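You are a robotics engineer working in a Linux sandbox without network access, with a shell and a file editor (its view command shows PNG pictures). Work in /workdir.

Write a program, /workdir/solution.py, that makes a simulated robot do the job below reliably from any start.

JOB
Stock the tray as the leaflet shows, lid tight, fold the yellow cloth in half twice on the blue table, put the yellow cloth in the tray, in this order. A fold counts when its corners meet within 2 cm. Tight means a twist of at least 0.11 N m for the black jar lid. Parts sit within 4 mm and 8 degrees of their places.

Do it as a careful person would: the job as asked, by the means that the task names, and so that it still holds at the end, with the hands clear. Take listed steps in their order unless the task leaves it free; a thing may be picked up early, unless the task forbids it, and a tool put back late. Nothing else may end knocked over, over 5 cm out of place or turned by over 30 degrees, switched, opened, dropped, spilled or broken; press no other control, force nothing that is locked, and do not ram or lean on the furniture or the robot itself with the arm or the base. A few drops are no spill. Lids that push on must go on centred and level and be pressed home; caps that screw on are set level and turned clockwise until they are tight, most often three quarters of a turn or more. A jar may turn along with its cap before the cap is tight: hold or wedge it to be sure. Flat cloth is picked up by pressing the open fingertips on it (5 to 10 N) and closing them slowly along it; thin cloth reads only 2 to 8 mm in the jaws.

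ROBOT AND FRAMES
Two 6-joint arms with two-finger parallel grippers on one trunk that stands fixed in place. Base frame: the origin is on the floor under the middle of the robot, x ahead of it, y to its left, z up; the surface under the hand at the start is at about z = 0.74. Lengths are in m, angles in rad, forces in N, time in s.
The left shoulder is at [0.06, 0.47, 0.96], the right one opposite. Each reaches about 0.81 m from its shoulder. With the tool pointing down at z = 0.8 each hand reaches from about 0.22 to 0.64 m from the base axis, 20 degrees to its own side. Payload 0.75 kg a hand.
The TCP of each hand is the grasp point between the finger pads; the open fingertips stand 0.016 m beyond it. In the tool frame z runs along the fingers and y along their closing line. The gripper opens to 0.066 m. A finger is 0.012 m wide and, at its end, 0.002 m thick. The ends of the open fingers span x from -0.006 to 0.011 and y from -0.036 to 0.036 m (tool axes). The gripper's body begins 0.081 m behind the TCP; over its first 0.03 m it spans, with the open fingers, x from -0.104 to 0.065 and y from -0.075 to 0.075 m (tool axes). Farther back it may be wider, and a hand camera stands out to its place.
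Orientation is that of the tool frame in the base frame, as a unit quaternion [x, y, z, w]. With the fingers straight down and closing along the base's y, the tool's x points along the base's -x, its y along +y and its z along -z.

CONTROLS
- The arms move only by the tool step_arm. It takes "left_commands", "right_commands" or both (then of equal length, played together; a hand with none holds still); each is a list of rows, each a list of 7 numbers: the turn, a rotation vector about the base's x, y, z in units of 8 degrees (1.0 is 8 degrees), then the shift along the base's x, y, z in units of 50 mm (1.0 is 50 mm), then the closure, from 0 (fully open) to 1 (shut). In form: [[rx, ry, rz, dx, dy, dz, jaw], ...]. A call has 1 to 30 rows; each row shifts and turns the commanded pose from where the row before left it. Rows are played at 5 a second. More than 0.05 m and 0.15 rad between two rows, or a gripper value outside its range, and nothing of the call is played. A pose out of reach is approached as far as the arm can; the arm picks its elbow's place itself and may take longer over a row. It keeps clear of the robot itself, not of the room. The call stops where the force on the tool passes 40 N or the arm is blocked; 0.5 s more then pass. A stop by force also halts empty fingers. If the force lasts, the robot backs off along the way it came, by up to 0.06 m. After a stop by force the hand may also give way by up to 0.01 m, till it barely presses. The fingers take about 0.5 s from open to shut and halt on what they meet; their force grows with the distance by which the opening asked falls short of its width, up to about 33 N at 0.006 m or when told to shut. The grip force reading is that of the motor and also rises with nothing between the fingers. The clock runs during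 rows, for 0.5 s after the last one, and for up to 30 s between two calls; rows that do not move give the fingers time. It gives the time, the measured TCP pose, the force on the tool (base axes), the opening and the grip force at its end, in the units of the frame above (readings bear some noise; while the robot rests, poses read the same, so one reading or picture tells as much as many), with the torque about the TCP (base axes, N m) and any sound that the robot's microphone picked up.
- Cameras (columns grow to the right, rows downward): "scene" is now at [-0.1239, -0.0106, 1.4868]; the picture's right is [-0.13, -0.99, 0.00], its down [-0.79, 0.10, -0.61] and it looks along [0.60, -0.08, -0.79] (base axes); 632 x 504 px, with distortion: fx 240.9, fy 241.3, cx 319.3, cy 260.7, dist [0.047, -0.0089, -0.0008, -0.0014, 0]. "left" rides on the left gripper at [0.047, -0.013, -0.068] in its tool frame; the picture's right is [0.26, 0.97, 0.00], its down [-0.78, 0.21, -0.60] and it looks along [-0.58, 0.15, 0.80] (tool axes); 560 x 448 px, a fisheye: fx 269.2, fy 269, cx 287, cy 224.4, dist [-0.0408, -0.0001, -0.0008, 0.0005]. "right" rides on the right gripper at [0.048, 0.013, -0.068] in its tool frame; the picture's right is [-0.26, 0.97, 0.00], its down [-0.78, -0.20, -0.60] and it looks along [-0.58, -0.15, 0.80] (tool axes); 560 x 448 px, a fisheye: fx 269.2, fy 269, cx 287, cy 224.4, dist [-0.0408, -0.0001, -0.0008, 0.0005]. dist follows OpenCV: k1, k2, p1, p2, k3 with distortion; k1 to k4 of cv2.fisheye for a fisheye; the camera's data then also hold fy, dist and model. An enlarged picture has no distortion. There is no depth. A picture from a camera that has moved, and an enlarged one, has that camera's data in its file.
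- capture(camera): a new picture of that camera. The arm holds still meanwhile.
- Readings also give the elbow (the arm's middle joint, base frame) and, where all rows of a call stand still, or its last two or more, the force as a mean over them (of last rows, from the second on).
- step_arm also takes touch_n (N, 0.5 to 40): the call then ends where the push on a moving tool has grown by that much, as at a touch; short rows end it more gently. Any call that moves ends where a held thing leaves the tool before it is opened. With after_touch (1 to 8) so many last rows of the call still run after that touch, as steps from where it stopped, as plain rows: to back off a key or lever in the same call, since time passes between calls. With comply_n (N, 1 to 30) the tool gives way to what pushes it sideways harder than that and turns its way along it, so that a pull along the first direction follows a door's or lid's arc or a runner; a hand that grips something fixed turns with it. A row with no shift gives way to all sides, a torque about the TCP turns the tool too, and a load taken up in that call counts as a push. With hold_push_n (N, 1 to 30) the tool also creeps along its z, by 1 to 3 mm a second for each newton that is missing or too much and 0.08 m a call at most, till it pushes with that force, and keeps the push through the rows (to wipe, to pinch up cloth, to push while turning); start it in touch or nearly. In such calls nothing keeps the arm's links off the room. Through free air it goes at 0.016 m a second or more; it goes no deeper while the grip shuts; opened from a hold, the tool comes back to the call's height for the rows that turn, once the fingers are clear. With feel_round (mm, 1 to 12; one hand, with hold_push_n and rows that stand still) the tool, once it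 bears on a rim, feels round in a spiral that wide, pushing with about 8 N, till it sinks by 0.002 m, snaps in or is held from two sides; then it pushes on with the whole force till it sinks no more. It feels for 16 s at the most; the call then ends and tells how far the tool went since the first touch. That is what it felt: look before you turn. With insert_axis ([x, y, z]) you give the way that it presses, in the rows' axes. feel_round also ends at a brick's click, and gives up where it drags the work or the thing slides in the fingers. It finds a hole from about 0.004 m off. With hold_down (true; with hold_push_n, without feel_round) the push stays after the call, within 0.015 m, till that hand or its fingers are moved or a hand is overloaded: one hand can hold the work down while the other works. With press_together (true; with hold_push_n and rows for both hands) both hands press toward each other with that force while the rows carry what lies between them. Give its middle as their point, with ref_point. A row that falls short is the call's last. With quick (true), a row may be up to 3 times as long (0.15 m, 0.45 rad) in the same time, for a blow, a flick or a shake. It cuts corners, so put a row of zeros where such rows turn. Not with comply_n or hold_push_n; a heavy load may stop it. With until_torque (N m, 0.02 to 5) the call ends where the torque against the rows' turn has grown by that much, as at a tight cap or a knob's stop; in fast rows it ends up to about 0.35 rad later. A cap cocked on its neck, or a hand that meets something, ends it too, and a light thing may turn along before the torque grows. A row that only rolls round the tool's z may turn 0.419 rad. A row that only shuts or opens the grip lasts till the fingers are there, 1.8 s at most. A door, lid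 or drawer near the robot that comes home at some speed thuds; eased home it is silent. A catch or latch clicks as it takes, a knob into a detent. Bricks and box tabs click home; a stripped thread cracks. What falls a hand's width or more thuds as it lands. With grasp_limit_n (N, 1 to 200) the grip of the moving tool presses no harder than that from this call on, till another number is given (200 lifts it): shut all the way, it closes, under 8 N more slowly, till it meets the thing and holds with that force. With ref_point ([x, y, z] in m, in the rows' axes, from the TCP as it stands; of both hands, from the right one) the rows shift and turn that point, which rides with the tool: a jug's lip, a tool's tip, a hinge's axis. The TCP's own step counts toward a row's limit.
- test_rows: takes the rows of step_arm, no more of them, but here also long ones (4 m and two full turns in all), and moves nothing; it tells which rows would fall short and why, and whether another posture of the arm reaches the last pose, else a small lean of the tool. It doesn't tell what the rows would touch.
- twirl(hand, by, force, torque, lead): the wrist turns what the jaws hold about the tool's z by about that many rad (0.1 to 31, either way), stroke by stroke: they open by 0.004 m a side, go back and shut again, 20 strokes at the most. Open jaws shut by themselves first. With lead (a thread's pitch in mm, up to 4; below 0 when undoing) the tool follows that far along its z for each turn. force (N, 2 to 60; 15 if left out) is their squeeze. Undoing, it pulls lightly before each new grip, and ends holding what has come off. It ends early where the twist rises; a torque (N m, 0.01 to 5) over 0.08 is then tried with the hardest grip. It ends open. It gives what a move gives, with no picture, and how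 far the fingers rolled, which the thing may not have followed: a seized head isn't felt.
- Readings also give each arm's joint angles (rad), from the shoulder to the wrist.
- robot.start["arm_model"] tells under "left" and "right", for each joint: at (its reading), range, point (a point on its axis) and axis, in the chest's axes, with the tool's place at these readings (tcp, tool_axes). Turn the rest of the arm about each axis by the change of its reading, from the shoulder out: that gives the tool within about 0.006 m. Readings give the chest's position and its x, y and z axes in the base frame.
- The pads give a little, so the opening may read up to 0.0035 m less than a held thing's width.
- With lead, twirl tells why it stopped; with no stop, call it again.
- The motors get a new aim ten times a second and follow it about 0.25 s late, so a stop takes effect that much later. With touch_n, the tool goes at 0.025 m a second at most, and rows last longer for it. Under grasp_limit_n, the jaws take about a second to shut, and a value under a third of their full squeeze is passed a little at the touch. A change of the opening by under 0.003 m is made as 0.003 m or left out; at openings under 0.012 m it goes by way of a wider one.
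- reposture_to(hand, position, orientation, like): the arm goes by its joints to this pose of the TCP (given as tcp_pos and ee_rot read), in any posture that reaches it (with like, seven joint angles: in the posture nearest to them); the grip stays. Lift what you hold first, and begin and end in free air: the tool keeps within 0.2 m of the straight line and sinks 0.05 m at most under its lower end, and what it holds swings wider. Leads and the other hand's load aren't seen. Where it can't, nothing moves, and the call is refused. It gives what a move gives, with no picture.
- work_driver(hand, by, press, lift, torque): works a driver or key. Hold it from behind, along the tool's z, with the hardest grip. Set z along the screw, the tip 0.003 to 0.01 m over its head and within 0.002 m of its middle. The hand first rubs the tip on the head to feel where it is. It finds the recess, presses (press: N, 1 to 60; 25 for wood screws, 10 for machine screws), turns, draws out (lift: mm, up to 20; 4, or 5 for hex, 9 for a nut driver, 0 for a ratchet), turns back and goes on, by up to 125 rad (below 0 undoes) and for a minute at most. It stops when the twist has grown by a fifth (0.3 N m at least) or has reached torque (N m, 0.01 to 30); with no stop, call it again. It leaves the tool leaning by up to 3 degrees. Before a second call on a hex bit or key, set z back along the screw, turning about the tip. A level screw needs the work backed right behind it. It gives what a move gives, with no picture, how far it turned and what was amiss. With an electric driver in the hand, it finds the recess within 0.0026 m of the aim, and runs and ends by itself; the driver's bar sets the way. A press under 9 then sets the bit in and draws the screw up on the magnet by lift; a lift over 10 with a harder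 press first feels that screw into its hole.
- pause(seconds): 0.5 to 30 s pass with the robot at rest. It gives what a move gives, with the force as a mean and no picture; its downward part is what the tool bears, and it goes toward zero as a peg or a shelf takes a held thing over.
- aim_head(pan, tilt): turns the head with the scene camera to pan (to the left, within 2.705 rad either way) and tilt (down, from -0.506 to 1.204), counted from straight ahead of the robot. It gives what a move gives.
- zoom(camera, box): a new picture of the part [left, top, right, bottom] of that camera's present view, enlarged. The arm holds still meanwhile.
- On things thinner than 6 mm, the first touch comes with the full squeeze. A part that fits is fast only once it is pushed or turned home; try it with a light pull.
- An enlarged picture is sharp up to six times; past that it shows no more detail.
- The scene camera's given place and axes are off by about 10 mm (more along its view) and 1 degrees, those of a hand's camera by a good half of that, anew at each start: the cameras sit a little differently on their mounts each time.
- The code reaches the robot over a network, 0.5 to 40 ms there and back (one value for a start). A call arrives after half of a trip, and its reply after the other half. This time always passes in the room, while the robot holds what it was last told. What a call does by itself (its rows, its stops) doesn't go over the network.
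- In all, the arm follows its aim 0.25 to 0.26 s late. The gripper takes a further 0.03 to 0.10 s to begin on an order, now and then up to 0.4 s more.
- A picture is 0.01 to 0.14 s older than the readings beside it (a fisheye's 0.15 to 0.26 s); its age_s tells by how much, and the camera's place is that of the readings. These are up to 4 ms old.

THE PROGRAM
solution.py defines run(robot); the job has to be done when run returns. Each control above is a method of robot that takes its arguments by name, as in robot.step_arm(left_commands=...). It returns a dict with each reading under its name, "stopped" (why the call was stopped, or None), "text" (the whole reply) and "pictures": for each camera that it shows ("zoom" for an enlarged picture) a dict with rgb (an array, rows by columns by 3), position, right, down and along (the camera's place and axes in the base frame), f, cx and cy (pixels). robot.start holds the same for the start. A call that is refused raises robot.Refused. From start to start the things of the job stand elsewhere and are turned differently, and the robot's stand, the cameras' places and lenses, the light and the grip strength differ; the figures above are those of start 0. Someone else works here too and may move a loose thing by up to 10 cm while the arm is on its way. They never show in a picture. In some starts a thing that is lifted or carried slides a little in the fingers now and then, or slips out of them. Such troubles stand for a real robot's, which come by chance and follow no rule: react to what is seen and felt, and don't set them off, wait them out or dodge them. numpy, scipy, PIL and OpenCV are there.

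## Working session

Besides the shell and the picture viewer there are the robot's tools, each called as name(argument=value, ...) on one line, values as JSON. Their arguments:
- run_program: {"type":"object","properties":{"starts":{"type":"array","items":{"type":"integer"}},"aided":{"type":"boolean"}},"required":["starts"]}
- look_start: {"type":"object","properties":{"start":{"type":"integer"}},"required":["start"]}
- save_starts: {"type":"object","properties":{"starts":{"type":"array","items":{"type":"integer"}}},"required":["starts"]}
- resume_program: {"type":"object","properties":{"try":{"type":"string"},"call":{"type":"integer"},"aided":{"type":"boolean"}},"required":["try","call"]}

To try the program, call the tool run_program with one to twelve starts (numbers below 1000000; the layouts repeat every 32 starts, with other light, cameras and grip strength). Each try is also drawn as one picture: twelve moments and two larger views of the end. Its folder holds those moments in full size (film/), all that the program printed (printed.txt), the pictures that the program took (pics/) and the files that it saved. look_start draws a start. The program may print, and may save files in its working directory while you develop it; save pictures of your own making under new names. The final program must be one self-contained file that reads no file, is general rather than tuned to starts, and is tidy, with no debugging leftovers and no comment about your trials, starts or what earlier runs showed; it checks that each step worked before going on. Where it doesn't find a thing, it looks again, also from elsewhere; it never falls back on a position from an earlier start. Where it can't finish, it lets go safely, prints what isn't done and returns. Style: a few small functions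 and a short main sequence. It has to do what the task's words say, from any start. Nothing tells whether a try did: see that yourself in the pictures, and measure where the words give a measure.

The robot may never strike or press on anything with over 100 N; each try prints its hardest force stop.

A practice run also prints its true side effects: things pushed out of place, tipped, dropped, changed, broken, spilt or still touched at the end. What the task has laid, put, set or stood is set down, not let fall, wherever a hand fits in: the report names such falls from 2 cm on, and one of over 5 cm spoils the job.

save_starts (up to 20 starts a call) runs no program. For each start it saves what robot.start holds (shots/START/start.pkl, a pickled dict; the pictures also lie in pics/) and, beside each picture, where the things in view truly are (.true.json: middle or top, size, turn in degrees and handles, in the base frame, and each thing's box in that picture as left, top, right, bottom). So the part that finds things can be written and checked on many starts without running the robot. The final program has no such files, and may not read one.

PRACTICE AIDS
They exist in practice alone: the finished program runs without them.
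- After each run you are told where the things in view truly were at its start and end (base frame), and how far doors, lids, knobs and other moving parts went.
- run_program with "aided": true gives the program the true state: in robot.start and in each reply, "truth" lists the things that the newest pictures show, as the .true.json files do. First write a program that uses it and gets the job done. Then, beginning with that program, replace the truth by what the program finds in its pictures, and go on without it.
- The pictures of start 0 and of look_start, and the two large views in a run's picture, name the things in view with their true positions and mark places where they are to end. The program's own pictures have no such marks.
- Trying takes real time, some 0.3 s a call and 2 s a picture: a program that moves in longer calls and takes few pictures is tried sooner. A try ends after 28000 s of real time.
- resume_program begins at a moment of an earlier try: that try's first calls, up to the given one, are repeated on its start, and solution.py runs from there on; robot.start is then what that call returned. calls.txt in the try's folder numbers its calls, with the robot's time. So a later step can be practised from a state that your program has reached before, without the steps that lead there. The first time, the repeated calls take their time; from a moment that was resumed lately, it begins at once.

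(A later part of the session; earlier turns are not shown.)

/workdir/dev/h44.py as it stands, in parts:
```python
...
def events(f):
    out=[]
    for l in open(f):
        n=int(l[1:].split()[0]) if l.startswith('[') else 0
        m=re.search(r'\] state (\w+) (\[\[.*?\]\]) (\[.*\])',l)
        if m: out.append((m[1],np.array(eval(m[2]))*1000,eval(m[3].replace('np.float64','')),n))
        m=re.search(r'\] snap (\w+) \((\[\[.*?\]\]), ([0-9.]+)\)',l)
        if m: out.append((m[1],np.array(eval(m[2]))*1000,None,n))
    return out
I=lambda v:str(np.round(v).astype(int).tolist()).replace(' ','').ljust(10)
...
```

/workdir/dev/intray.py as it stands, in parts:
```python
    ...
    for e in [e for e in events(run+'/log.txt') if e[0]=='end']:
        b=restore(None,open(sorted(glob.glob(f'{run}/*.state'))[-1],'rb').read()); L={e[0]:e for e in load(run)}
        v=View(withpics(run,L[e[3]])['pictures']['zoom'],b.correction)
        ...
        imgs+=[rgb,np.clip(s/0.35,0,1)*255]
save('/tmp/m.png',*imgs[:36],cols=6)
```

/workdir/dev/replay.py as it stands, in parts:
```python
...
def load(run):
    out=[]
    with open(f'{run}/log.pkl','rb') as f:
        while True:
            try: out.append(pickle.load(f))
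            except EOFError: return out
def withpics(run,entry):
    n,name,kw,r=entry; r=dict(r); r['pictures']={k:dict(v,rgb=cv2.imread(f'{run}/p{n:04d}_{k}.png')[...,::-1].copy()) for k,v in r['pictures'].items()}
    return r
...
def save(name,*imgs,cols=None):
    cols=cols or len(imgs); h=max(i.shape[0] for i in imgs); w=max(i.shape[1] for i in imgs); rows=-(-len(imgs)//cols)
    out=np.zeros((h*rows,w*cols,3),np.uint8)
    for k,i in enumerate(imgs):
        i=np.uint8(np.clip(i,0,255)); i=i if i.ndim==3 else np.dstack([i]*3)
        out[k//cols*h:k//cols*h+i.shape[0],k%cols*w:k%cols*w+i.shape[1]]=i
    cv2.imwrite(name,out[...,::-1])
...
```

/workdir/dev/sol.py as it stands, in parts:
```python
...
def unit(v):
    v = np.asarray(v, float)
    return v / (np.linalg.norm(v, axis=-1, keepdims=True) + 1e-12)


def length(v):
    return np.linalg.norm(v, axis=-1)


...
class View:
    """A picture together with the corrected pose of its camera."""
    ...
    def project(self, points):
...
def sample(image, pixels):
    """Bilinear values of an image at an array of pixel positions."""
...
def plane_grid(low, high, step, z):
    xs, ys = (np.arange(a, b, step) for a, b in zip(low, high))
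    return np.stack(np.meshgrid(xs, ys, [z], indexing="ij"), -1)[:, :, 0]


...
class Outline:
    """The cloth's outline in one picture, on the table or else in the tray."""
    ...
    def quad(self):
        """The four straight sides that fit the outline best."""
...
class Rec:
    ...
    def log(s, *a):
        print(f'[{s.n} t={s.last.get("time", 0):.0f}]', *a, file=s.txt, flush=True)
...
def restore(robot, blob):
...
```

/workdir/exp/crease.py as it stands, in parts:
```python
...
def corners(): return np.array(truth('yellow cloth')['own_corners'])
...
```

```bash
cd /workdir; cat > dev/h45b.py <<'E'
from h44 import *
for f in sorted(glob.glob(f'runs/{sys.argv[1]}_start*/log.txt')):
    E=events(f)
    for i,e in enumerate(E):
        if e[0]=='seen4' and E[i-1][0]=='risen':
            flat,down,risen=E[i-3:i]; c=flat[1]; o=np.argsort(c[:,0]); near,far=o[:2],o[2:]; near,far=near[np.argsort(c[near,2])],far[np.argsort(c[far,2])]
            k=np.r_[near,far]; t=np.array([a[1] for a in down[2]])*1000; r=np.array([a[1] for a in risen[2]])*1000
            print(f.split('/')[1][9:].ljust(4),down[3],'w',[round(a[2]*1000,1) for a in risen[2]],'tipL',I(t[0]-[0,0,740]),'roll',[a[3] for a in down[2]],'corner y',I(c[k,1]-t[0,1]),'x',I(c[k,0]-t[0,0]))
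            print('        down moved',I(down[1][k,0]-c[k,0]),' risen moved x',I(risen[1][k,0]-c[k,0]),'y',I(risen[1][k,1]-c[k,1]),' tip moved',I(r[0]-t[0]),' end x',I(e[1][k,0]-e[1][k,0].mean()),'y',I(e[1][k,1]-e[1][k,1].mean()))
E
python3 dev/h45b.py 045
```

```text
194  227 w [3.4, 3.2] tipL [430,118,2] roll [-0.01, 0.04] corner y [25,25,16,25] x [-158,-155,152,156]
        down moved [3,2,0,1]   risen moved x [31,39,-27,-28] y [-2,1,-2,-3]  tip moved [-2,-2,44]  end x [-5,2,4,0] y [-4,-1,-5,9]
194  491 w [2.5, 1.9] tipL [428,117,2] roll [-0.26, 0.27] corner y [17,23,27,31] x [-154,-158,160,149]
        down moved [0,1,0,0]   risen moved x [33,35,-21,-21] y [11,9,-14,-15]  tip moved [-2,-3,46]  end x [4,-2,-12,8] y [-3,7,-6,3]
196  291 w [3.0, 2.9] tipL [429,116,1] roll [-0.56, -0.1] corner y [23,24,22,26] x [-154,-156,160,152]
        down moved [0,1,0,0]   risen moved x [25,26,-31,-33] y [-4,-6,1,-2]  tip moved [-3,-3,46]  end x [-5,-4,0,9] y [-8,-5,4,9]
27   349 w [2.7, 3.1] tipL [427,114,2] roll [-0.26, -0.19] corner y [26,16,26,18] x [-156,-127,167,153]
        down moved [1,1,0,0]   risen moved x [39,36,-27,-27] y [17,12,-3,-4]  tip moved [-2,-2,45]  end x [-3,24,-18,-2] y [10,-2,-4,-2]
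27   560 w [2.0, 2.3] tipL [433,114,2] roll [-0.34, 0.39] corner y [28,30,16,12] x [-151,-161,165,138]
        down moved [3,3,0,0]   risen moved x [19,30,-24,-37] y [7,15,-6,-4]  tip moved [-3,-2,49]  end x [-14,6,-12,20] y [-24,23,-21,21]
28   235 w [2.3, 2.2] tipL [435,116,2] roll [-0.29, -0.05] corner y [23,21,24,29] x [-165,-156,150,154]
        down moved [2,1,0,0]   risen moved x [22,27,-29,-29] y [-9,-7,3,2]  tip moved [1,-6,45]   end x [-26,-8,6,30] y [-2,4,20,-22]
29   555 w [2.3, 3.2] tipL [431,125,0] roll [0.0, 0.25] corner y [14,8,30,37] x [-160,-160,155,151]
        down moved [1,0,0,0]   risen moved x [24,34,-26,-37] y [4,11,1,7]  tip moved [-2,-3,48]  end x [-28,28,-24,24] y [-41,34,-29,36]
30   326 w [4.3, 1.9] tipL [433,117,1] roll [0.02, 0.02] corner y [31,28,24,30] x [-163,-152,155,153]
        down moved [3,3,0,0]   risen moved x [24,25,-29,-29] y [-7,-8,4,4]  tip moved [-2,-2,46]  end x [-7,6,-5,5] y [-5,-9,2,12]
82   283 w [2.1, 3.4] tipL [440,118,2] roll [-0.47, 0.11] corner y [24,26,23,25] x [-166,-162,145,150]
        down moved [1,1,0,0]   risen moved x [28,29,-21,-21] y [12,12,-1,-1]  tip moved [-3,-3,46]  end x [-6,0,0,7] y [-2,0,-5,8]
82   537 w [2.1, 3.4] tipL [434,120,2] roll [-0.12, 0.38] corner y [22,27,15,24] x [-164,-148,163,148]
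        down moved [1,1,0,0]   risen moved x [35,29,-18,-20] y [15,11,-16,-16]  tip moved [0,-1,47]   end x [13,-12,-15,14] y [28,-23,-20,14]
87   272 w [1.9, 2.9] tipL [488,117,1] roll [-0.39, -0.03] corner y [33,35,25,19] x [-158,-161,157,135]
        down moved [1,1,0,0]   risen moved x [10,21,-15,-16] y [-3,4,-24,-20]  tip moved [-3,-3,46]  end x [-10,8,-20,23] y [-16,32,-38,22]
87   535 w [2.9, 2.7] tipL [492,116,2] roll [-0.7, -0.01] corner y [22,34,19,9] x [-157,-162,152,139]
        down moved [1,0,1,1]   risen moved x [29,30,-30,-34] y [11,11,9,9]  tip moved [0,-5,47]   end x [-4,-5,-4,13] y [-10,6,4,0]
```

```bash
cd /workdir; cat > dev/v45.py <<'E'
from replay import *
from h44 import events
run0,names=sys.argv[1],sys.argv[2].split(','); imgs=[]; layers=sys.argv[3]
for run in sorted(glob.glob(f'runs/{run0}_start*')):
    E=events(run+'/log.txt'); L={e[0]:e for e in load(run)}; b=None
    for i,e in enumerate(E):
        if e[0]=='seen'+layers and E[i-1][0]=='risen':
            b=b or restore(None,open(sorted(glob.glob(f'{run}/*.state'))[-1],'rb').read())
            for s in E[i-3:i+1]:
                if s[0][:4] not in names and not(s is e and 'last' in names): continue
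                if s is e and 'last' not in names: continue
                n=s[3]
                while 'zoom' not in L[n][3]['pictures']: n-=1
                v=View(withpics(run,L[n])['pictures']['zoom'],b.correction); c=s[1]/1000
                mid=c.mean(0)+((0.08,-0.08,0) if s is e else (0,-0.07,0)) if layers=='4' else c.mean(0)+((0.08,0,0) if s is e else 0); R=0.13 if s is e and layers=='4' else 0.19
                g=plane_grid(mid[:2]-R,mid[:2]+R,R/150,0.745)[::-1,::-1]; img=np.uint8(sample(v.rgb,v.project(g))).copy()
                for p in c:
                    q=v.eye+(p-v.eye)*(0.745-v.eye[2])/(p[2]-v.eye[2]); cv2.circle(img,tuple(int(round(u)) for u in (150-(q-mid)*150/R)[1::-1]),2,(255,0,0),-1)
                cv2.putText(img,f'{run[14:]} {s[3]}',(3,18),0,0.6,(255,255,255),2); imgs.append(img[:300,:300])
save('/tmp/m.png',*imgs,cols=6)
E
python3 dev/v45.py 045 rise,last 4
```

```text
(no output)
```

View /tmp/m.png

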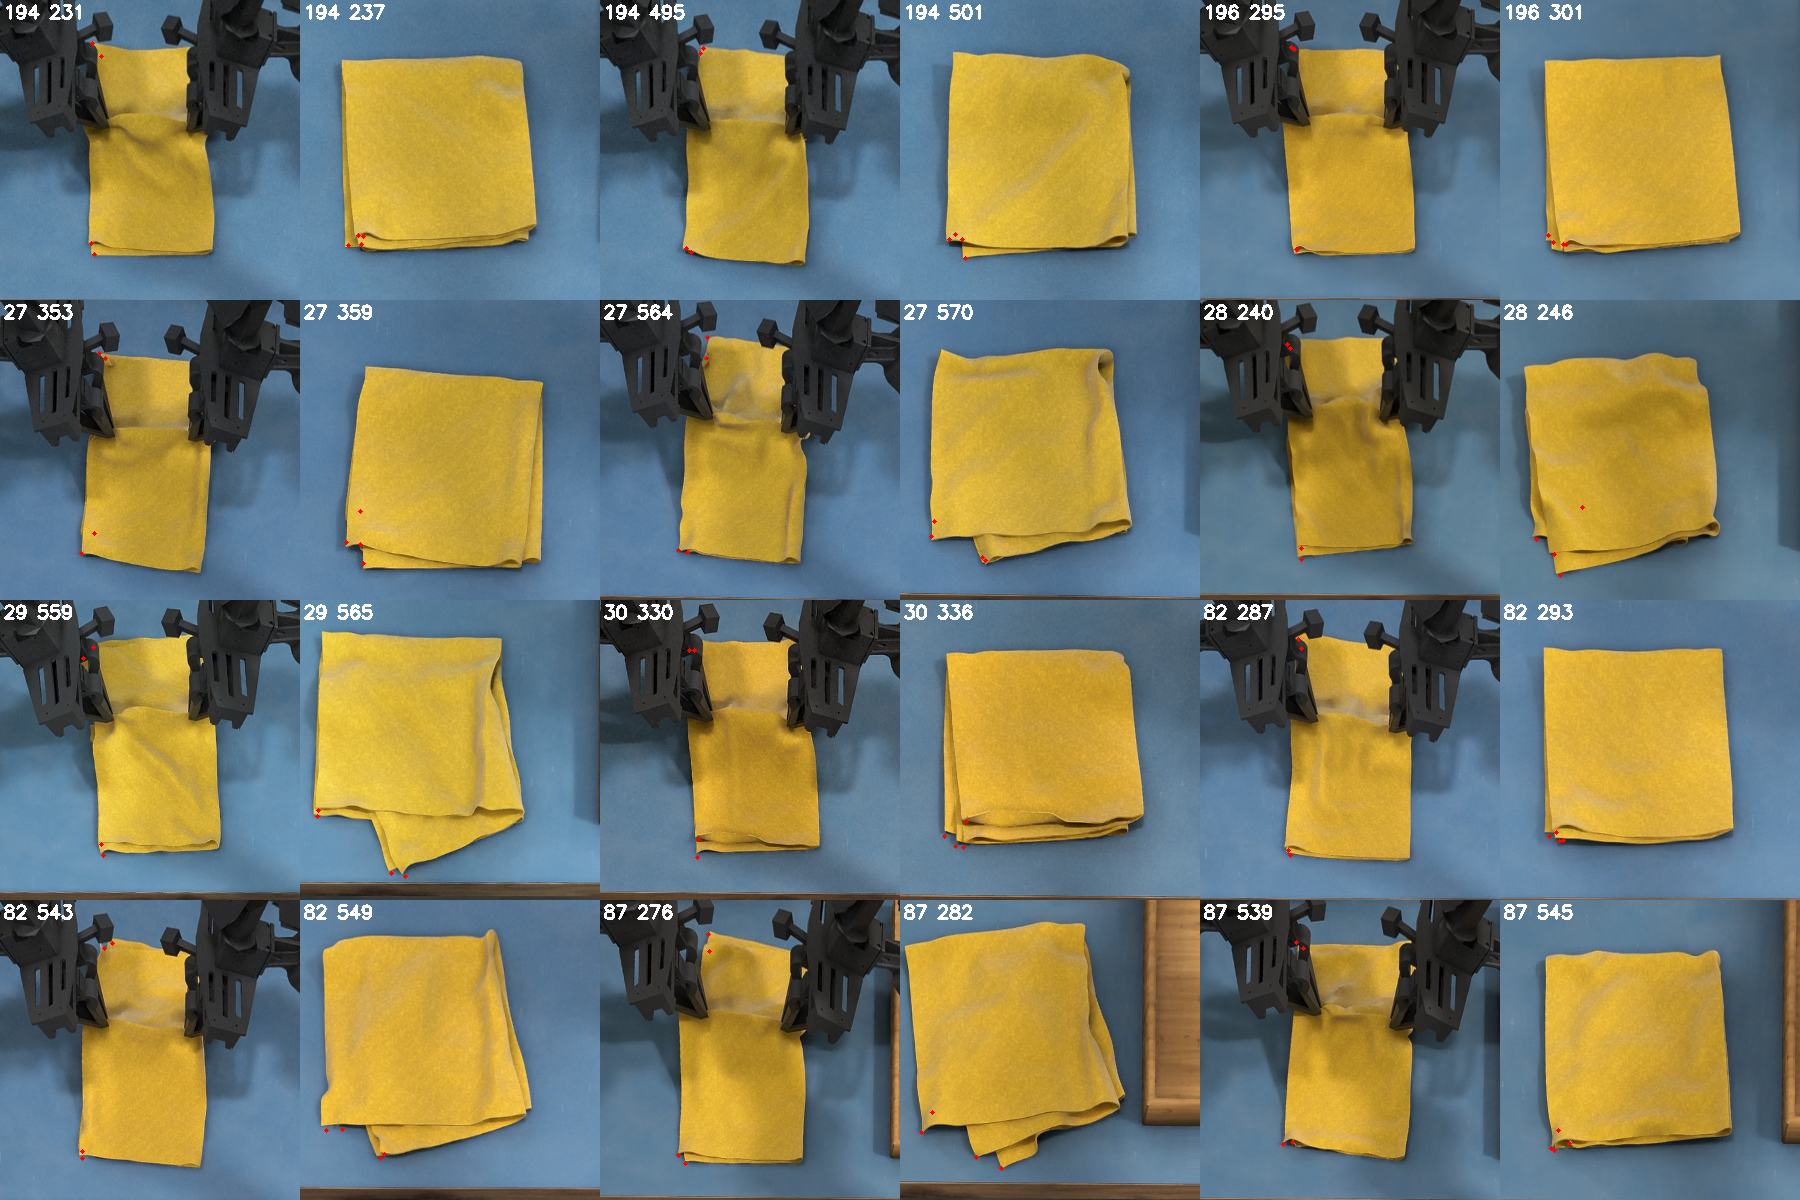

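```bash
cd /workdir; grep -v "^VARIANTS" exp/h1.py | head -90; python3 dev/h44.py 044 | grep -A8 "flat2\|^044" | grep -v "flat1" | grep "^044\|flat2\|closed\|risen\|fold2" | cut -c1-170
```

```text
VARIANT={'limit':470}
HEM=0.017
def free_edge(bench, outline):
    end = outline.end(-bench.desk[:3, 0], 0.06)
    trace("step", round(outline.share, 2), "end", round(end.width, 3), round(end.flaw, 3), round(bearing(end.pose[:3, 0])))
    if outline.share > 0.6 and abs(end.width - SIDE) < 0.028 and end.flaw < 0.02:
        picks = {arm: best_pinching(bench, arm, [outline.on_end(end, arm.sign, HEM)], [bearing(end.pose[:3, 0]) + 90 * arm.sign]) for arm in bench.arms}
        return picks if all(pick.cost < np.inf for pick in picks.values()) else None
def edge_grips(bench):
    span = min(length(fingertips(bench.left) - fingertips(bench.right)) + 0.004, SIDE - 2 * HEM)
    return {arm: tool((0, arm.sign * span / 2, 0), -90 * arm.sign) for arm in bench.arms}
def flip1(bench):
    grips=edge_grips(bench)
    lay(bench, grips, aside(bench, 0.06, 0.2), 0.3, max(TRUNK[0] + 0.16 - bench.desk[0, 3], 0.025) + TRAILS, 45)
    goal = trailing_end(bench, 1)[0].pose @ frame((-0.011, 0, 0), np.pi * UP)
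    outline = fold(bench, {arm: tilted(45) @ grip for arm, grip in grips.items()}, 1, goal)
    snap(bench, "fold1", outline)
    return outline
def lay_flat(bench):
    grips=edge_grips(bench)
    lay(bench, grips, aside(bench, 0.06, 0.2), 0.3, 0.265)
    set_down(bench); release(bench.left); bench.park()
    return see_cloth(bench)
def state(bench,name):
    trace('state',name,np.round(truth('yellow cloth')['own_corners'],4).tolist(),[(a.side,fingertips(a).round(4).tolist(),a.width,round(57.3*a.pose[2,1],2)) for a in bench.arms])
def middles(bench,outline,sides):
    near,far=(outline.end(way*bench.desk[:3,0],0.12) for way in (-1,1))
    corners={s:np.array([apply(near.pose,(0,-s*near.width/2,0)),apply(far.pose,(0,s*far.width/2,0))]) for s in (1,-1)}
    along=unit(sum(corners[s][1]-corners[s][0] for s in sides)); centre=np.mean([corners[s].mean(0) for s in sides],0)
    trace('ends',outline.layers,[corners[s].round(4).tolist() for s in (1,-1)],round(near.flaw,3),round(far.flaw,3))
    if max(near.flaw,far.flaw)>0.035 or min(length(c[1]-c[0]) for c in corners.values())<0.27: raise Trouble('not flat')
    return {s:c.mean(0)-along*((c.mean(0)-centre)@along) for s,c in corners.items()},along
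def hang_fold(bench,outline,layers):
    outline=Outline(bench,bench.look(outline.centre,0.21 if layers==1 else 0.19),outline.centre,0.3,layers); state(bench,'flat%d'%layers); draw('snap',outline.view.rgb)
    mids,along=middles(bench,outline,(1,-1) if layers==1 else (1,)); across=np.cross(UP,along)
    span=0.03+0.005*layers; things=bench.obstacles(); poses={}; leans={}
    for arm,inset in zip(bench.arms,(0.022,0.016) if layers==2 else (0.02,0.02)):
        at=level(mids[arm.sign]-arm.sign*inset*across,THICK*layers)
        for lean in (-8,-18,-26,-34)[layers-1:]:
            pose=nudged(tool(at,bearing(along)+90*arm.sign,lean),np.r_[0,0,0,0.008*across])@frame(-TIPS-(np.clip(lean/800,-0.006,0.007),0,0))
            if effort(arm,pose,span,things)<np.inf and arm.stretch(pose)<REACH-0.012: break
        else: raise Trouble('no reach '+arm.side)
        poses[arm],leans[arm]=pose,lean; trace('ridge',arm.side,at.round(4).tolist(),lean,round(bearing(along),1))
    for arm,pose in poses.items():
        arm.closure=closure_for(span); bench.travel(arm,arm.within_reach(raised(pose,0.1))); arm.look(); trace('hover',arm.side)
    for arm,pose in poses.items():
        arm.move(raised(pose,0.03)); arm.lower(raised(pose,0.002))
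    options=dict(bearing_down(*poses),hold_push_n=8)
    play_both({arm:arm.rest(5) for arm in poses},**options)
    for arm in poses: arm.drive[1]=1; arm.closure=1.0; trace('bear',arm.side,np.round(gap(poses[arm],arm.pose)*([1e3]*3+[57]*3),1),arm.force)
    bench.look(outline.centre,0.21); state(bench,'down')
    rows=[[0.0]*6+[closure_for(w)] for w in np.linspace(span,0,10)]+[[0.0]*6+[1.0]]*3
    for _ in range(2):
        stopped=play_both({arm:rows for arm in poses},**options); trace('closed',[(a.width,a.force) for a in poses],stopped)
        if max(a.width for a in poses)<0.012: break
        rows=rows[-6:]
    bench.look(outline.centre,0.21); state(bench,'closed')
    play_both({a:a.rows([shifted(a.pose,0.012*unit(a.give(UP)))],[2]) for a in poses})
    together({arm:[raised(pose,0.05)] for arm,pose in poses.items()},0.1)
    for arm in poses: arm.look(); trace('risen',arm.side)
    draw('snap',bench.look(outline.centre,0.21).rgb); state(bench,'risen')
    if not holding(*poses): raise Trouble('no ridge')
    apart=(fingertips(bench.left)-fingertips(bench.right))@across
    grips={arm:tool((0,arm.sign*apart/2,0),90*arm.sign,leans[arm]) for arm in poses}
    y=apply(inv(bench.desk),bench.spot(0,aside(bench,0.06,0.2) if layers==1 else aside(bench,0.0,0.125)))[1]
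    at=lambda *path:[bench.desk@frame((x,y,z)) for x,z in path]
    for again in range(layers):
        carry(grips,[frame(level(between(bench)[:3,3],0.17),turn_of(between(bench)))]+at((0.07,0.2),(-0.03,0.19)),0.15)
        draw('snap',bench.look(apply(bench.desk,(0,y,0.1)),0.2).rgb); state(bench,'hang')
        carry(grips,at((-0.03,0.075),(0.04,0.06),(0.15,0.055)),0.12)
        bench.look(apply(bench.desk,(0.06,y,0)),0.17); state(bench,'drawn')
    carry(grips,at((0.172,0.04),(0.185,0.018+0.003*layers)),0.1)
    draw('snap',bench.look(apply(bench.desk,(0.1,y,0)),0.17).rgb); state(bench,'low')
    release(*grips,width=0.035,back=0.03); bench.park()
    outline=see_cloth(bench,2*layers); snap(bench,'fold%d'%layers,outline)
    return outline
def turn_strip(bench, outline):
    start = outline.end(-bench.desk[:3, 0], 0.1).pose @ frame((-SIDE / 4, 0, 0), np.pi * UP)
    goal = frame(bench.spot(0.185, aside(bench, 0.0, 0.125), start[2, 3] - TABLE), turn_of(bench.desk) - np.pi / 2 * UP)
    grips = {bench.left: tool((-0.04, 0.11, 0), 90), bench.right: tool((0, -0.12, 0), 170)}
    bear_on(bench, {arm: start @ grip for arm, grip in grips.items()}, 0)
    way = [nudged(start, gap(start, goal) * [min(1.4 * part, 1), part ** 2, 1, 1, 1, part]) for part in np.linspace(0, 1, 7)[1:]]
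    spots = {arm: shifted(grip, apply(inv(start), fingertips(arm)) - grip[:3, 3]) for arm, grip in grips.items()}
    together({arm: [reaching(arm, pose @ grip) for pose in way] for arm, grip in spots.items()}, 0.11, **bearing_down(*grips, sliding=np.eye(3)[0]))
    lift(*grips)
    bench.park()
    outline = see_cloth(bench, 2)
    snap(bench, "turned", outline)
    return outline
def stow(bench, outline):
044_start194  'hang1': 1, 'high': True} []
       closed  pred [-12,-2]   moved [10,15]    [-15,-12]  lat [-23,-21]  w [4.4, 4.2]
       risen   pred [-11,-4]   moved [29,29]    [-33,-31]  lat [-21,-19]  w [1.9, 1.9]
   flat2 len [314,303]  B-A near [-3,2]     far [-14,0]   
       closed  pred [11,-7]    moved [16,15]    [-12,-12]  lat [-18,-15]  w [6.9, 9.2]
       risen   pred [2,-11]    moved [27,32]    [-33,-34]  lat [-21,-18]  w [1.9, 2.9]
044_start196  'hang1': 1, 'high': True} []
       closed  pred [17,-3]    moved [11,13]    [-13,-15]  lat [-30,-24]  w [4.3, 4.3]
       risen   pred [14,-3]    moved [26,32]    [-34,-33]  lat [-29,-25]  w [1.9, 1.8]
   flat2 len [290,317]  B-A near [-5,-4]    far [22,-1]   
       closed  pred [-4,14]    moved [18,19]    [-16,-16]  lat [-2,-5]    w [7.0, 7.9]
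       risen   pred [5,22]     moved [42,42]    [-34,-34]  lat [10,8]     w [2.2, 3.0]
044_start197  'hang1': 1, 'high': True} []
044_start200  'hang1': 0, 'high': True} []
   flat2 len [314,307]  B-A near [11,-8]    far [4,3]     
       closed  pred [-1,12]    moved [16,15]    [-11,-12]  lat [-10,-21]  w [5.2, 3.4]
       risen   pred [0,14]     moved [20,20]    [-32,-33]  lat [-10,-18]  w [2.6, 3.2]
044_start202  'hang1': 0, 'high': True} []
   flat2 len [300,305]  B-A near [4,-3]     far [9,3]     
       closed  pred [-22,-8]   moved [17,18]    [-8,-8]    lat [-6,-13]   w [8.7, 3.8]
       risen   pred [-19,-6]   moved [36,37]    [-35,-36]  lat [1,-7]     w [8.4, 2.9]
044_start204  'hang1': 0, 'high': True} []
   flat2 len [309,310]  B-A near [1,14]     far [2,-8]    
       closed  pred [1,5]      moved [14,15]    [-10,-10]  lat [-27,-6]   w [4.3, 3.7]
       risen   pred [0,7]      moved [23,26]    [-34,-33]  lat [-28,-6]   w [4.0, 3.7]
044_start206  'hang1': 1, 'high': False} []
       closed  pred [-12,-6]   moved [17,13]    [-23,-14]  lat [-22,-27]  w [2.0, 2.0]
       risen   pred [-7,-9]    moved [31,26]    [-40,-36]  lat [-15,-21]  w [2.0, 2.0]
   flat2 len [311,309]  B-A near [-7,3]     far [-9,1]    
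       closed  pred [-1,-17]   moved [13,12]    [-14,-13]  lat [-9,-7]    w [8.9, 6.6]
       risen   pred [-4,-20]   moved [32,32]    [-42,-42]  lat [0,2]      w [2.6, 2.6]
044_start27  'hang1': 1, 'high': True} []
       closed  pred [8,10]     moved [17,13]    [-13,-15]  lat [-16,-8]   w [2.0, 2.0]
       risen   pred [14,10]    moved [30,27]    [-30,-32]  lat [-13,-5]   w [2.0, 2.0]
   flat2 len [311,300]  B-A near [4,3]      far [-7,-9]   
       closed  pred [13,6]     moved [17,17]    [-14,-18]  lat [-21,-10]  w [3.9, 3.9]
       risen   pred [19,7]     moved [33,33]    [-33,-42]  lat [-8,1]     w [3.5, 3.9]
044_start28  'hang1': 1, 'high': True} []
       closed  pred [-2,1]     moved [11,13]    [-16,-15]  lat [-20,-14]  w [2.3, 2.0]
       risen   pred [-2,1]     moved [26,26]    [-34,-32]  lat [-17,-12]  w [2.2, 2.0]
   flat2 len [315,307]  B-A near [-1,-3]    far [-9,-4]   
       closed  pred [-1,-15]   moved [17,18]    [-18,-23]  lat [-38,-32]  w [3.7, 7.8]
       risen   pred [4,-20]    moved [38,39]    [-33,-48]  lat [-26,-21]  w [3.1, 7.4]
044_start29  'hang1': 1, 'high': True} []
       closed  pred [-1,-10]   moved [13,12]    [-15,-14]  lat [-19,-31]  w [2.3, 2.1]
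       risen   pred [4,-14]    moved [28,28]    [-32,-32]  lat [-13,-30]  w [2.3, 2.1]
   flat2 len [297,309]  B-A near [-15,11]   far [-3,-7]   
       closed  pred [21,-2]    moved [20,20]    [-10,-15]  lat [-19,-1]   w [3.5, 6.4]
       risen   pred [26,3]     moved [40,41]    [-32,-38]  lat [-6,11]    w [3.2, 4.1]
044_start30  'hang1': 1, 'high': False} []
       closed  pred [-14,-10]  moved [12,15]    [-27,-13]  lat [-29,-21]  w [2.1, 1.9]
       risen   pred [-9,-11]   moved [28,26]    [-41,-32]  lat [-19,-15]  w [2.1, 1.9]
   flat2 len [314,303]  B-A near [-5,1]     far [-16,6]   
       closed  pred [-4,-28]   moved [17,18]    [-12,-16]  lat [-4,-9]    w [3.3, 4.0]
       risen   pred [-6,-29]   moved [28,30]    [-40,-44]  lat [-7,-11]   w [2.9, 3.4]
044_start31  'hang1': 1, 'high': True} []
       closed  pred [-12,17]   moved [13,14]    [-13,-13]  lat [-6,1]     w [1.8, 2.0]
       risen   pred [-6,17]    moved [23,29]    [-32,-31]  lat [-10,-1]   w [1.8, 2.0]
   flat2 len [313,296]  B-A near [15,-19]   far [-2,8]    
       closed  pred [-1,5]     moved [14,16]    [-13,-22]  lat [-10,-39]  w [2.7, 2.2]
       risen   pred [-2,4]     moved [18,21]    [-52,-62]  lat [-30,-58]  w [2.5, 2.2]
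```

```bash
cd /workdir; cat dev/snapn.py; python3 dev/snapn.py 045 9 0.36 spread 202,133,29; for s in 202 133 29; do echo == $s; grep "\] step\|\] chord\|\] flat\|\] pinch\|\] spot" runs/045_start$s/log.txt | grep -v "\] spot.* [0-3]\.[0-9]$" | sed 's/truth.*//; s/np.float64//g; s/tips.*//; s/array//g' | awk '/\] pinch/{printf " |%s %s", $4, $(NF-1); next} /\] step/{printf "\n%s %s sh %s end %s %s", $1,$2,$4,$6,$7; next} {$1="";$2=""; printf " %s", $0}' | cut -c1-200; echo; done
```

```text
import sys,glob,cv2,numpy as np,re
# snapn.py run cols scale names(comma) starts...
run,cols,scale,names=sys.argv[1],int(sys.argv[2]),float(sys.argv[3]),sys.argv[4].split(','); imgs=[]
for s in sys.argv[5:]:
    s,_,rng=s.partition(':'); lo,hi=map(int,rng.split('-')) if rng else (0,1e9)
    d=f'/workdir/runs/{run}_start{s}'
    for l in open(d+'/log.txt'):
        m=re.match(r'\[(\d+) t=(\d+)\] snap (\w+)',l)
        if m and m.group(3) in names and lo<=int(m.group(1))<=hi:
            i=cv2.imread(f'{d}/{int(m.group(1)):04d}_snap.png'); i=cv2.resize(i,None,fx=scale,fy=scale,interpolation=cv2.INTER_AREA); cv2.putText(i,s,(4,i.shape[0]-6),0,0.7,(0,255,255),2); imgs.append(i)
h=max(i.shape[0] for i in imgs); w=max(i.shape[1] for i in imgs); out=np.zeros((h*-(-len(imgs)//cols),w*cols,3),np.uint8)
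for k,i in enumerate(imgs): out[k//cols*h:k//cols*h+i.shape[0],k%cols*w:k%cols*w+i.shape[1]]=i
cv2.imwrite('/tmp/m.png',out); print(out.shape,len(imgs))
== 202

[85 t=125] sh 0.28 end 0.155 0.019   chord |left 0.0 |left 0.0021
[122 t=180] sh 0.37 end 0.22 0.038   chord 7.4 {'left': ([0.54, 0.25]), 'right': ([0.37, 0. ])} 2.2 3 |left 0.0029 |right 0.0029
[158 t=233] sh 0.46 end 0.191 0.029   chord 8.6 {'left': ([0.55, 0.21]), 'right': ([ 0.46, -0.03])} 2.7 3 |left 0.004 |right 0.0025
[197 t=289] sh 0.52 end 0.266 0.031   chord 8.8 {'left': ([0.55, 0.18]), 'right': ([0.36, 0. ])} 3 0.2 |left 0.0025 |right 0.0023
[234 t=353] sh 0.82 end 0.306 0.029   chord 4.5 {'left': ([0.53, 0.19]), 'right': ([0.3 , 0.14])} 3 0.1 |left 0.0008 |left 0.0021 |right 0.0023
[289 t=434] sh 0.83 end 0.306 0.028   chord 6.6 {'left': ([0.59, 0.14]), 'right': ([0.29, 0.12])} 3 0.1 |left 0.003 |right 0.0025
[327 t=501] sh 0.79 end 0.305 0.028   chord 7.3 {'left': ([0.6, 0.2]), 'right': ([ 0.59, -0.11])} 3 3 |left 0.0023 |right 0.0029
[366 t=561] sh 0.8 end 0.304 0.029   chord |left 0.0021
[386 t=598] sh 0.26 end 0.073 0.013   chord 6.5 {'left': ([0.54, 0.25]), 'right': ([0.33, 0.07])} 0.1 3.0 |left 0.0029 |right 0.0027
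[424 t=656] sh 0.41 end 0.158 0.042   chord 10.0 {'left': ([0.55, 0.19]), 'right': ([ 0.37, -0.01])} 0.6 3 |left 0.0029 |right 0.0021
[462 t=710] sh 0.68 end 0.307 0.022   chord 3.9 {'left': ([0.57, 0.19]), 'right': ([ 0.46, -0.11])} 1.1 3 |left 0.0067 |right 0.0025
[500 t=768] sh 0.54 end 0.302 0.021   chord 5.8 {'left': ([0.56, 0.22]), 'right': ([ 0.44, -0.08])} 1.6 3 |left 0.0027 |right 0.0027

== 133

[77 t=127] sh 0.27 end 0.151 0.037   chord |left 0.0025
[96 t=156] sh 0.34 end 0.156 0.022   chord |left 0.0032
[117 t=195] sh 0.3 end 0.088 0.029   chord |left 0.0043
[139 t=230] sh 0.32 end 0.25 0.02   chord |left 0.0032
[160 t=263] sh 0.38 end 0.154 0.029   chord |left 0.0025
[181 t=297] sh 0.46 end 0.176 0.027   chord 13.9 {'right': ([0.38, 0.13])} 1 3 |right 0.0014
[204 t=337] sh 0.43 end 0.25 0.027   chord 10.0 {'right': ([ 0.55, -0.01])} 1.5 3 |right 0.0022
[226 t=371] sh 0.45 end 0.25 0.024   chord 14.5 {'right': ([0.53, 0.02])} 2.0 3 |right 0.0029
[248 t=409] sh 0.47 end 0.266 0.031   chord |left 0.0072
[270 t=448] sh 0.29 end 0.155 0.03   chord |left 0.0032
[291 t=485] sh 0.25 end 0.077 0.021   chord |left 0.0 |left 0.0022
[327 t=544] sh 0.31 end 0.188 0.036   chord 11.2 {'right': ([0.35, 0.12])} 4.9 0.3 |right 0.0029
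[349 t=580] sh 0.45 end 0.213 0.041   chord |left 0.0022
[371 t=614] sh 0.35 end 0.107 0.045   chord |left 0.0047
[392 t=651] sh 0.34 end 0.09 0.016   chord |left 0.0097
[413 t=684] sh 0.28 end 0.072 0.024   chord 8.8 {'left': ([0.59, 0.34]), 'right': ([0.44, 0.1 ])} 1 3 |left 0.0029 |right 0.0029
[449 t=735] sh 0.52 end 0.303 0.018   chord 12.1 {'right': ([ 0.56, -0.01])} 1.5 3 |right 0.0022
[470 t=768] sh 0.47 end 0.228 0.041   chord 12.8 {'right': ([ 0.55, -0.01])} 2.0 3 |right 0.0022

== 29

[79 t=124] sh 0.29 end 0.133 0.022   chord |left 0.0021
[100 t=160] sh 0.32 end 0.106 0.007   chord 8.2 {'left': ([0.56, 0.26]), 'right': ([0.36, 0.01])} 1.1 3 |left 0.0025 |right 0.003
[136 t=218] sh 0.72 end 0.305 0.035   chord 8.4 {'left': ([0.57, 0.18]), 'right': ([0.32, 0.13])} 3 0.0 |left 0.003 |right 0.0025
[175 t=274] sh 0.73 end 0.291 0.032   chord 14.3 {'left': ([0.61, 0.2 ]), 'right': ([ 0.58, -0.1 ])} 3 3 |left 0.0025 |right 0.0037
[211 t=325] sh 0.73 end 0.302 0.032   chord 10.0 {'right': ([ 0.57, -0.09])} 3.5 3 |right 0.003
[232 t=362] sh 0.69 end 0.303 0.031   chord 9.6 {'right': ([ 0.57, -0.1 ])} 4.0 3 |right 0.0023
[255 t=400] sh 0.72 end 0.305 0.032   chord 9.6 {'right': ([ 0.56, -0.08])} 4.5 3 |right 0.0087
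[276 t=432] sh 0.72 end 0.305 0.03   chord |left 0.0021
[297 t=468] sh 0.34 end 0.174 0.03   chord 5.9 {'left': ([0.56, 0.25]), 'right': ([ 0.4 , -0.03])} 1.5 3 |left 0.0021 |right 0.0032
[334 t=527] sh 0.51 end 0.242 0.046   chord 9.8 {'left': ([0.56, 0.24]), 'right': ([ 0.51, -0.07])} 2.0 3 |left 0.0023 |right 0.0035
[370 t=583] sh 0.42 end 0.278 0.022   chord 10.7 {'left': ([0.52, 0.23]), 'right': ([ 0.59, -0.06])} 2.5 3 |left 0.0016 |right 0.0018
[408 t=635] sh 0.69 end 0.3 0.018
[411 t=642] sh 0.69 end 0.301 0.019   flat [314. 292. 318. 188.] [ 2. 12. 26. 1.] 0.02 -0.045 20   chord |left 0.0007 |left 0.0 |left 0.0
[460 t=708] sh 0.71 end 0.306 0.013   flat [326. 296. 316. 178.] [ 2. 3. 18. 0.] 0.017 -0.039 17   chord |left 0.0018 |right 0.0021
[495 t=767] sh 0.96 end 0.316 0.004   flat [310. 316. 317. 316.] [0. 5. 4. 6.] 0.027 -0.016 3 |right 0.0023
Traceback (most recent call last):
  File "/workdir/dev/snapn.py", line 7, in <module>
    for l in open(d+'/log.txt'):
             ~~~~^^^^^^^^^^^^^^
FileNotFoundError: [Errno 2] No such file or directory: '/workdir/runs/045_start202,133,29/log.txt'
```

View /tmp/m.png

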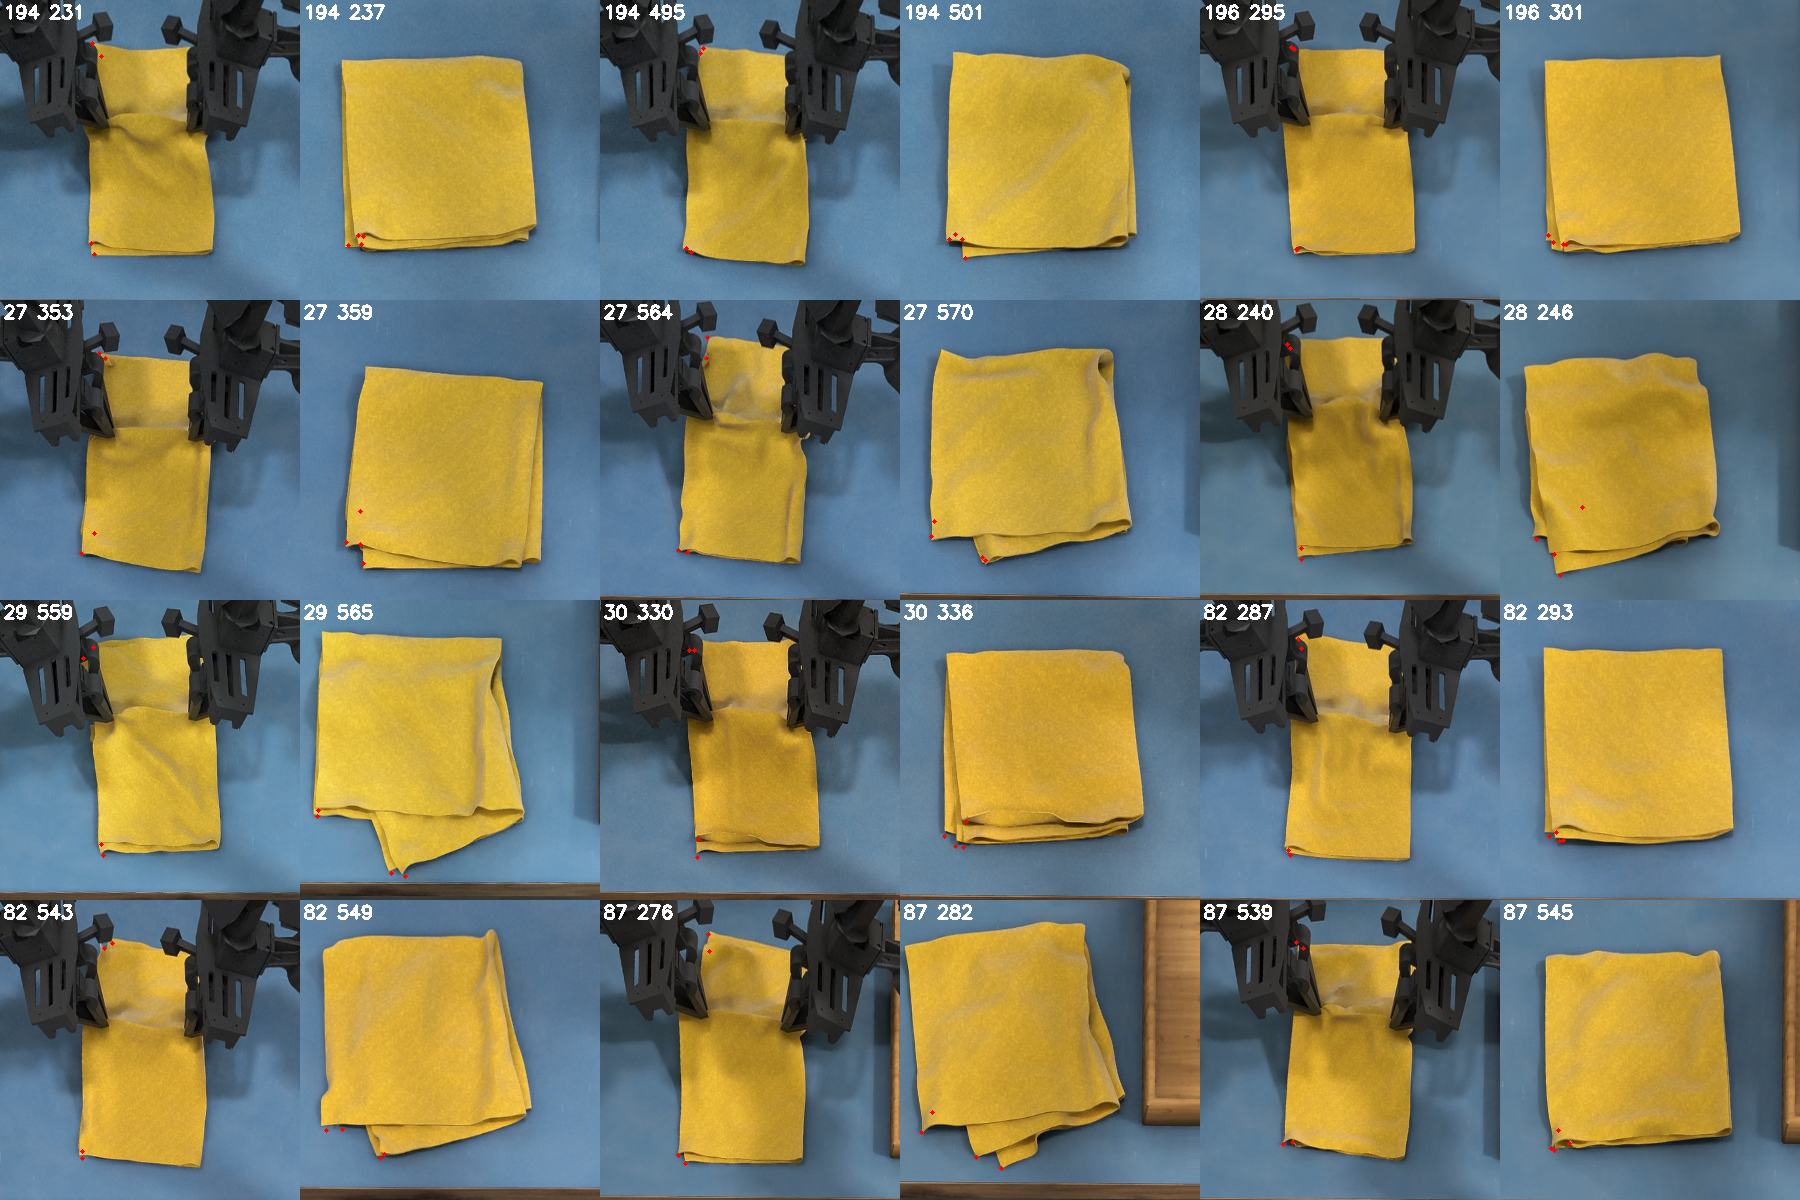

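```bash
cd /workdir; python3 dev/snapn.py 045 8 0.36 spread 202 133 29
```

```text
(1086, 1824, 3) 45
```

View /tmp/m.png

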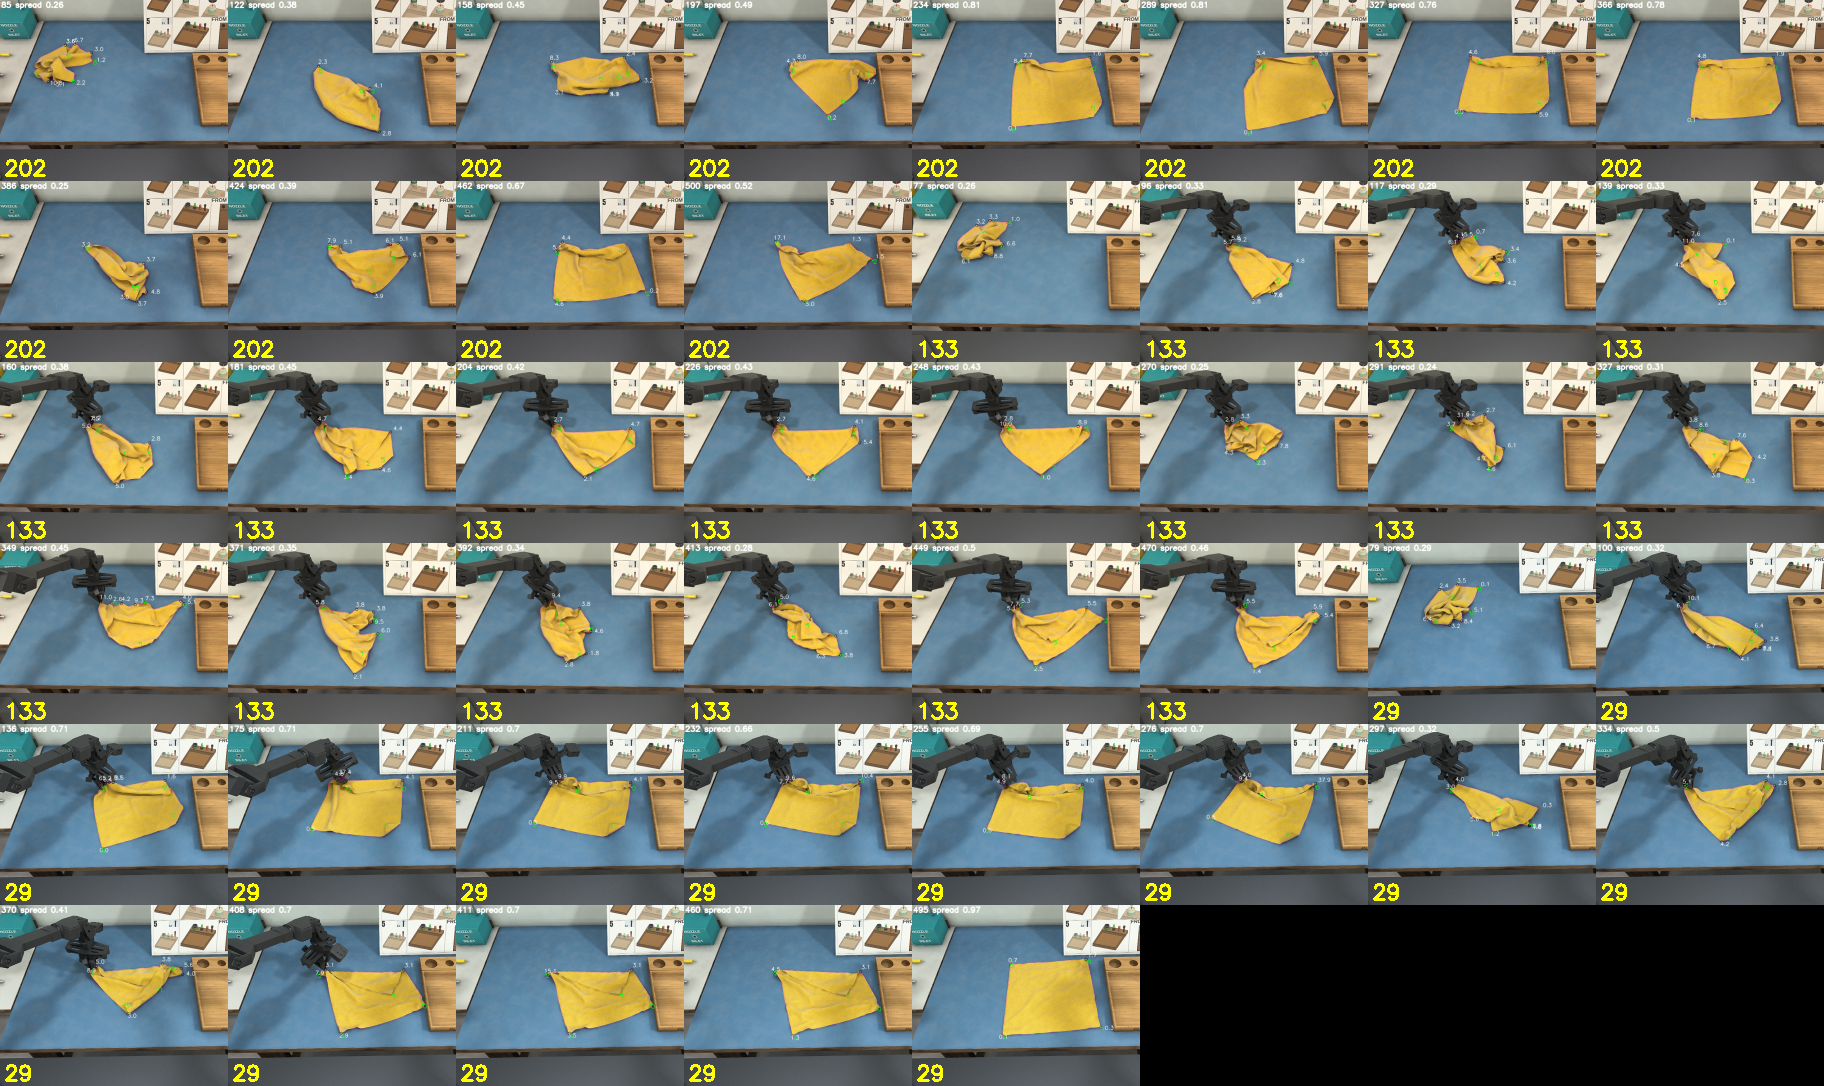

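```bash
cd /workdir; cat > dev/k45.py <<'E'
from replay import *
from h44 import events
imgs=[]
for run in sorted(glob.glob(f'runs/{sys.argv[1]}_start*')):
    E=events(run+'/log.txt'); L={e[0]:e for e in load(run)}; b=None
    for i,s in enumerate(E):
        if s[0]=='seen1':
            b=b or restore(None,open(sorted(glob.glob(f'{run}/*.state'))[-1],'rb').read())
            n=s[3]
            while 'zoom' not in L[n][3]['pictures']: n-=1
            v=View(withpics(run,L[n])['pictures']['zoom'],b.correction); c=s[1]/1000; o=Outline(b,v,c.mean(0),0.3); q=o.quad()
            for k in range(4):
                p=c[length(c-q.corners[k]).argmin()]; mid=q.corners[k]+0.025*unit(c.mean(0)-p); R=0.045
                g=plane_grid(mid[:2]-R,mid[:2]+R,R/75,0.742)[::-1,::-1]; img=np.uint8(sample(v.rgb,v.project(g))).copy()
                u=v.eye+(p-v.eye)*(0.742-v.eye[2])/(p[2]-v.eye[2]); cv2.circle(img,tuple(int(round(u)) for u in (75-(u-mid)*75/R)[1::-1]),2,(255,0,0),-1)
                cv2.putText(img,f'{run[14:]} d{1000*length((p-q.corners[k])[:2]):.0f} z{1000*p[2]-741:.0f}',(3,80),0,0.5,(255,255,255),1,cv2.LINE_AA); imgs.append(img[:150,:150])
save('/tmp/m.png',*imgs,cols=12)
E
python3 dev/k45.py 045
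```

```text
(no output)
```

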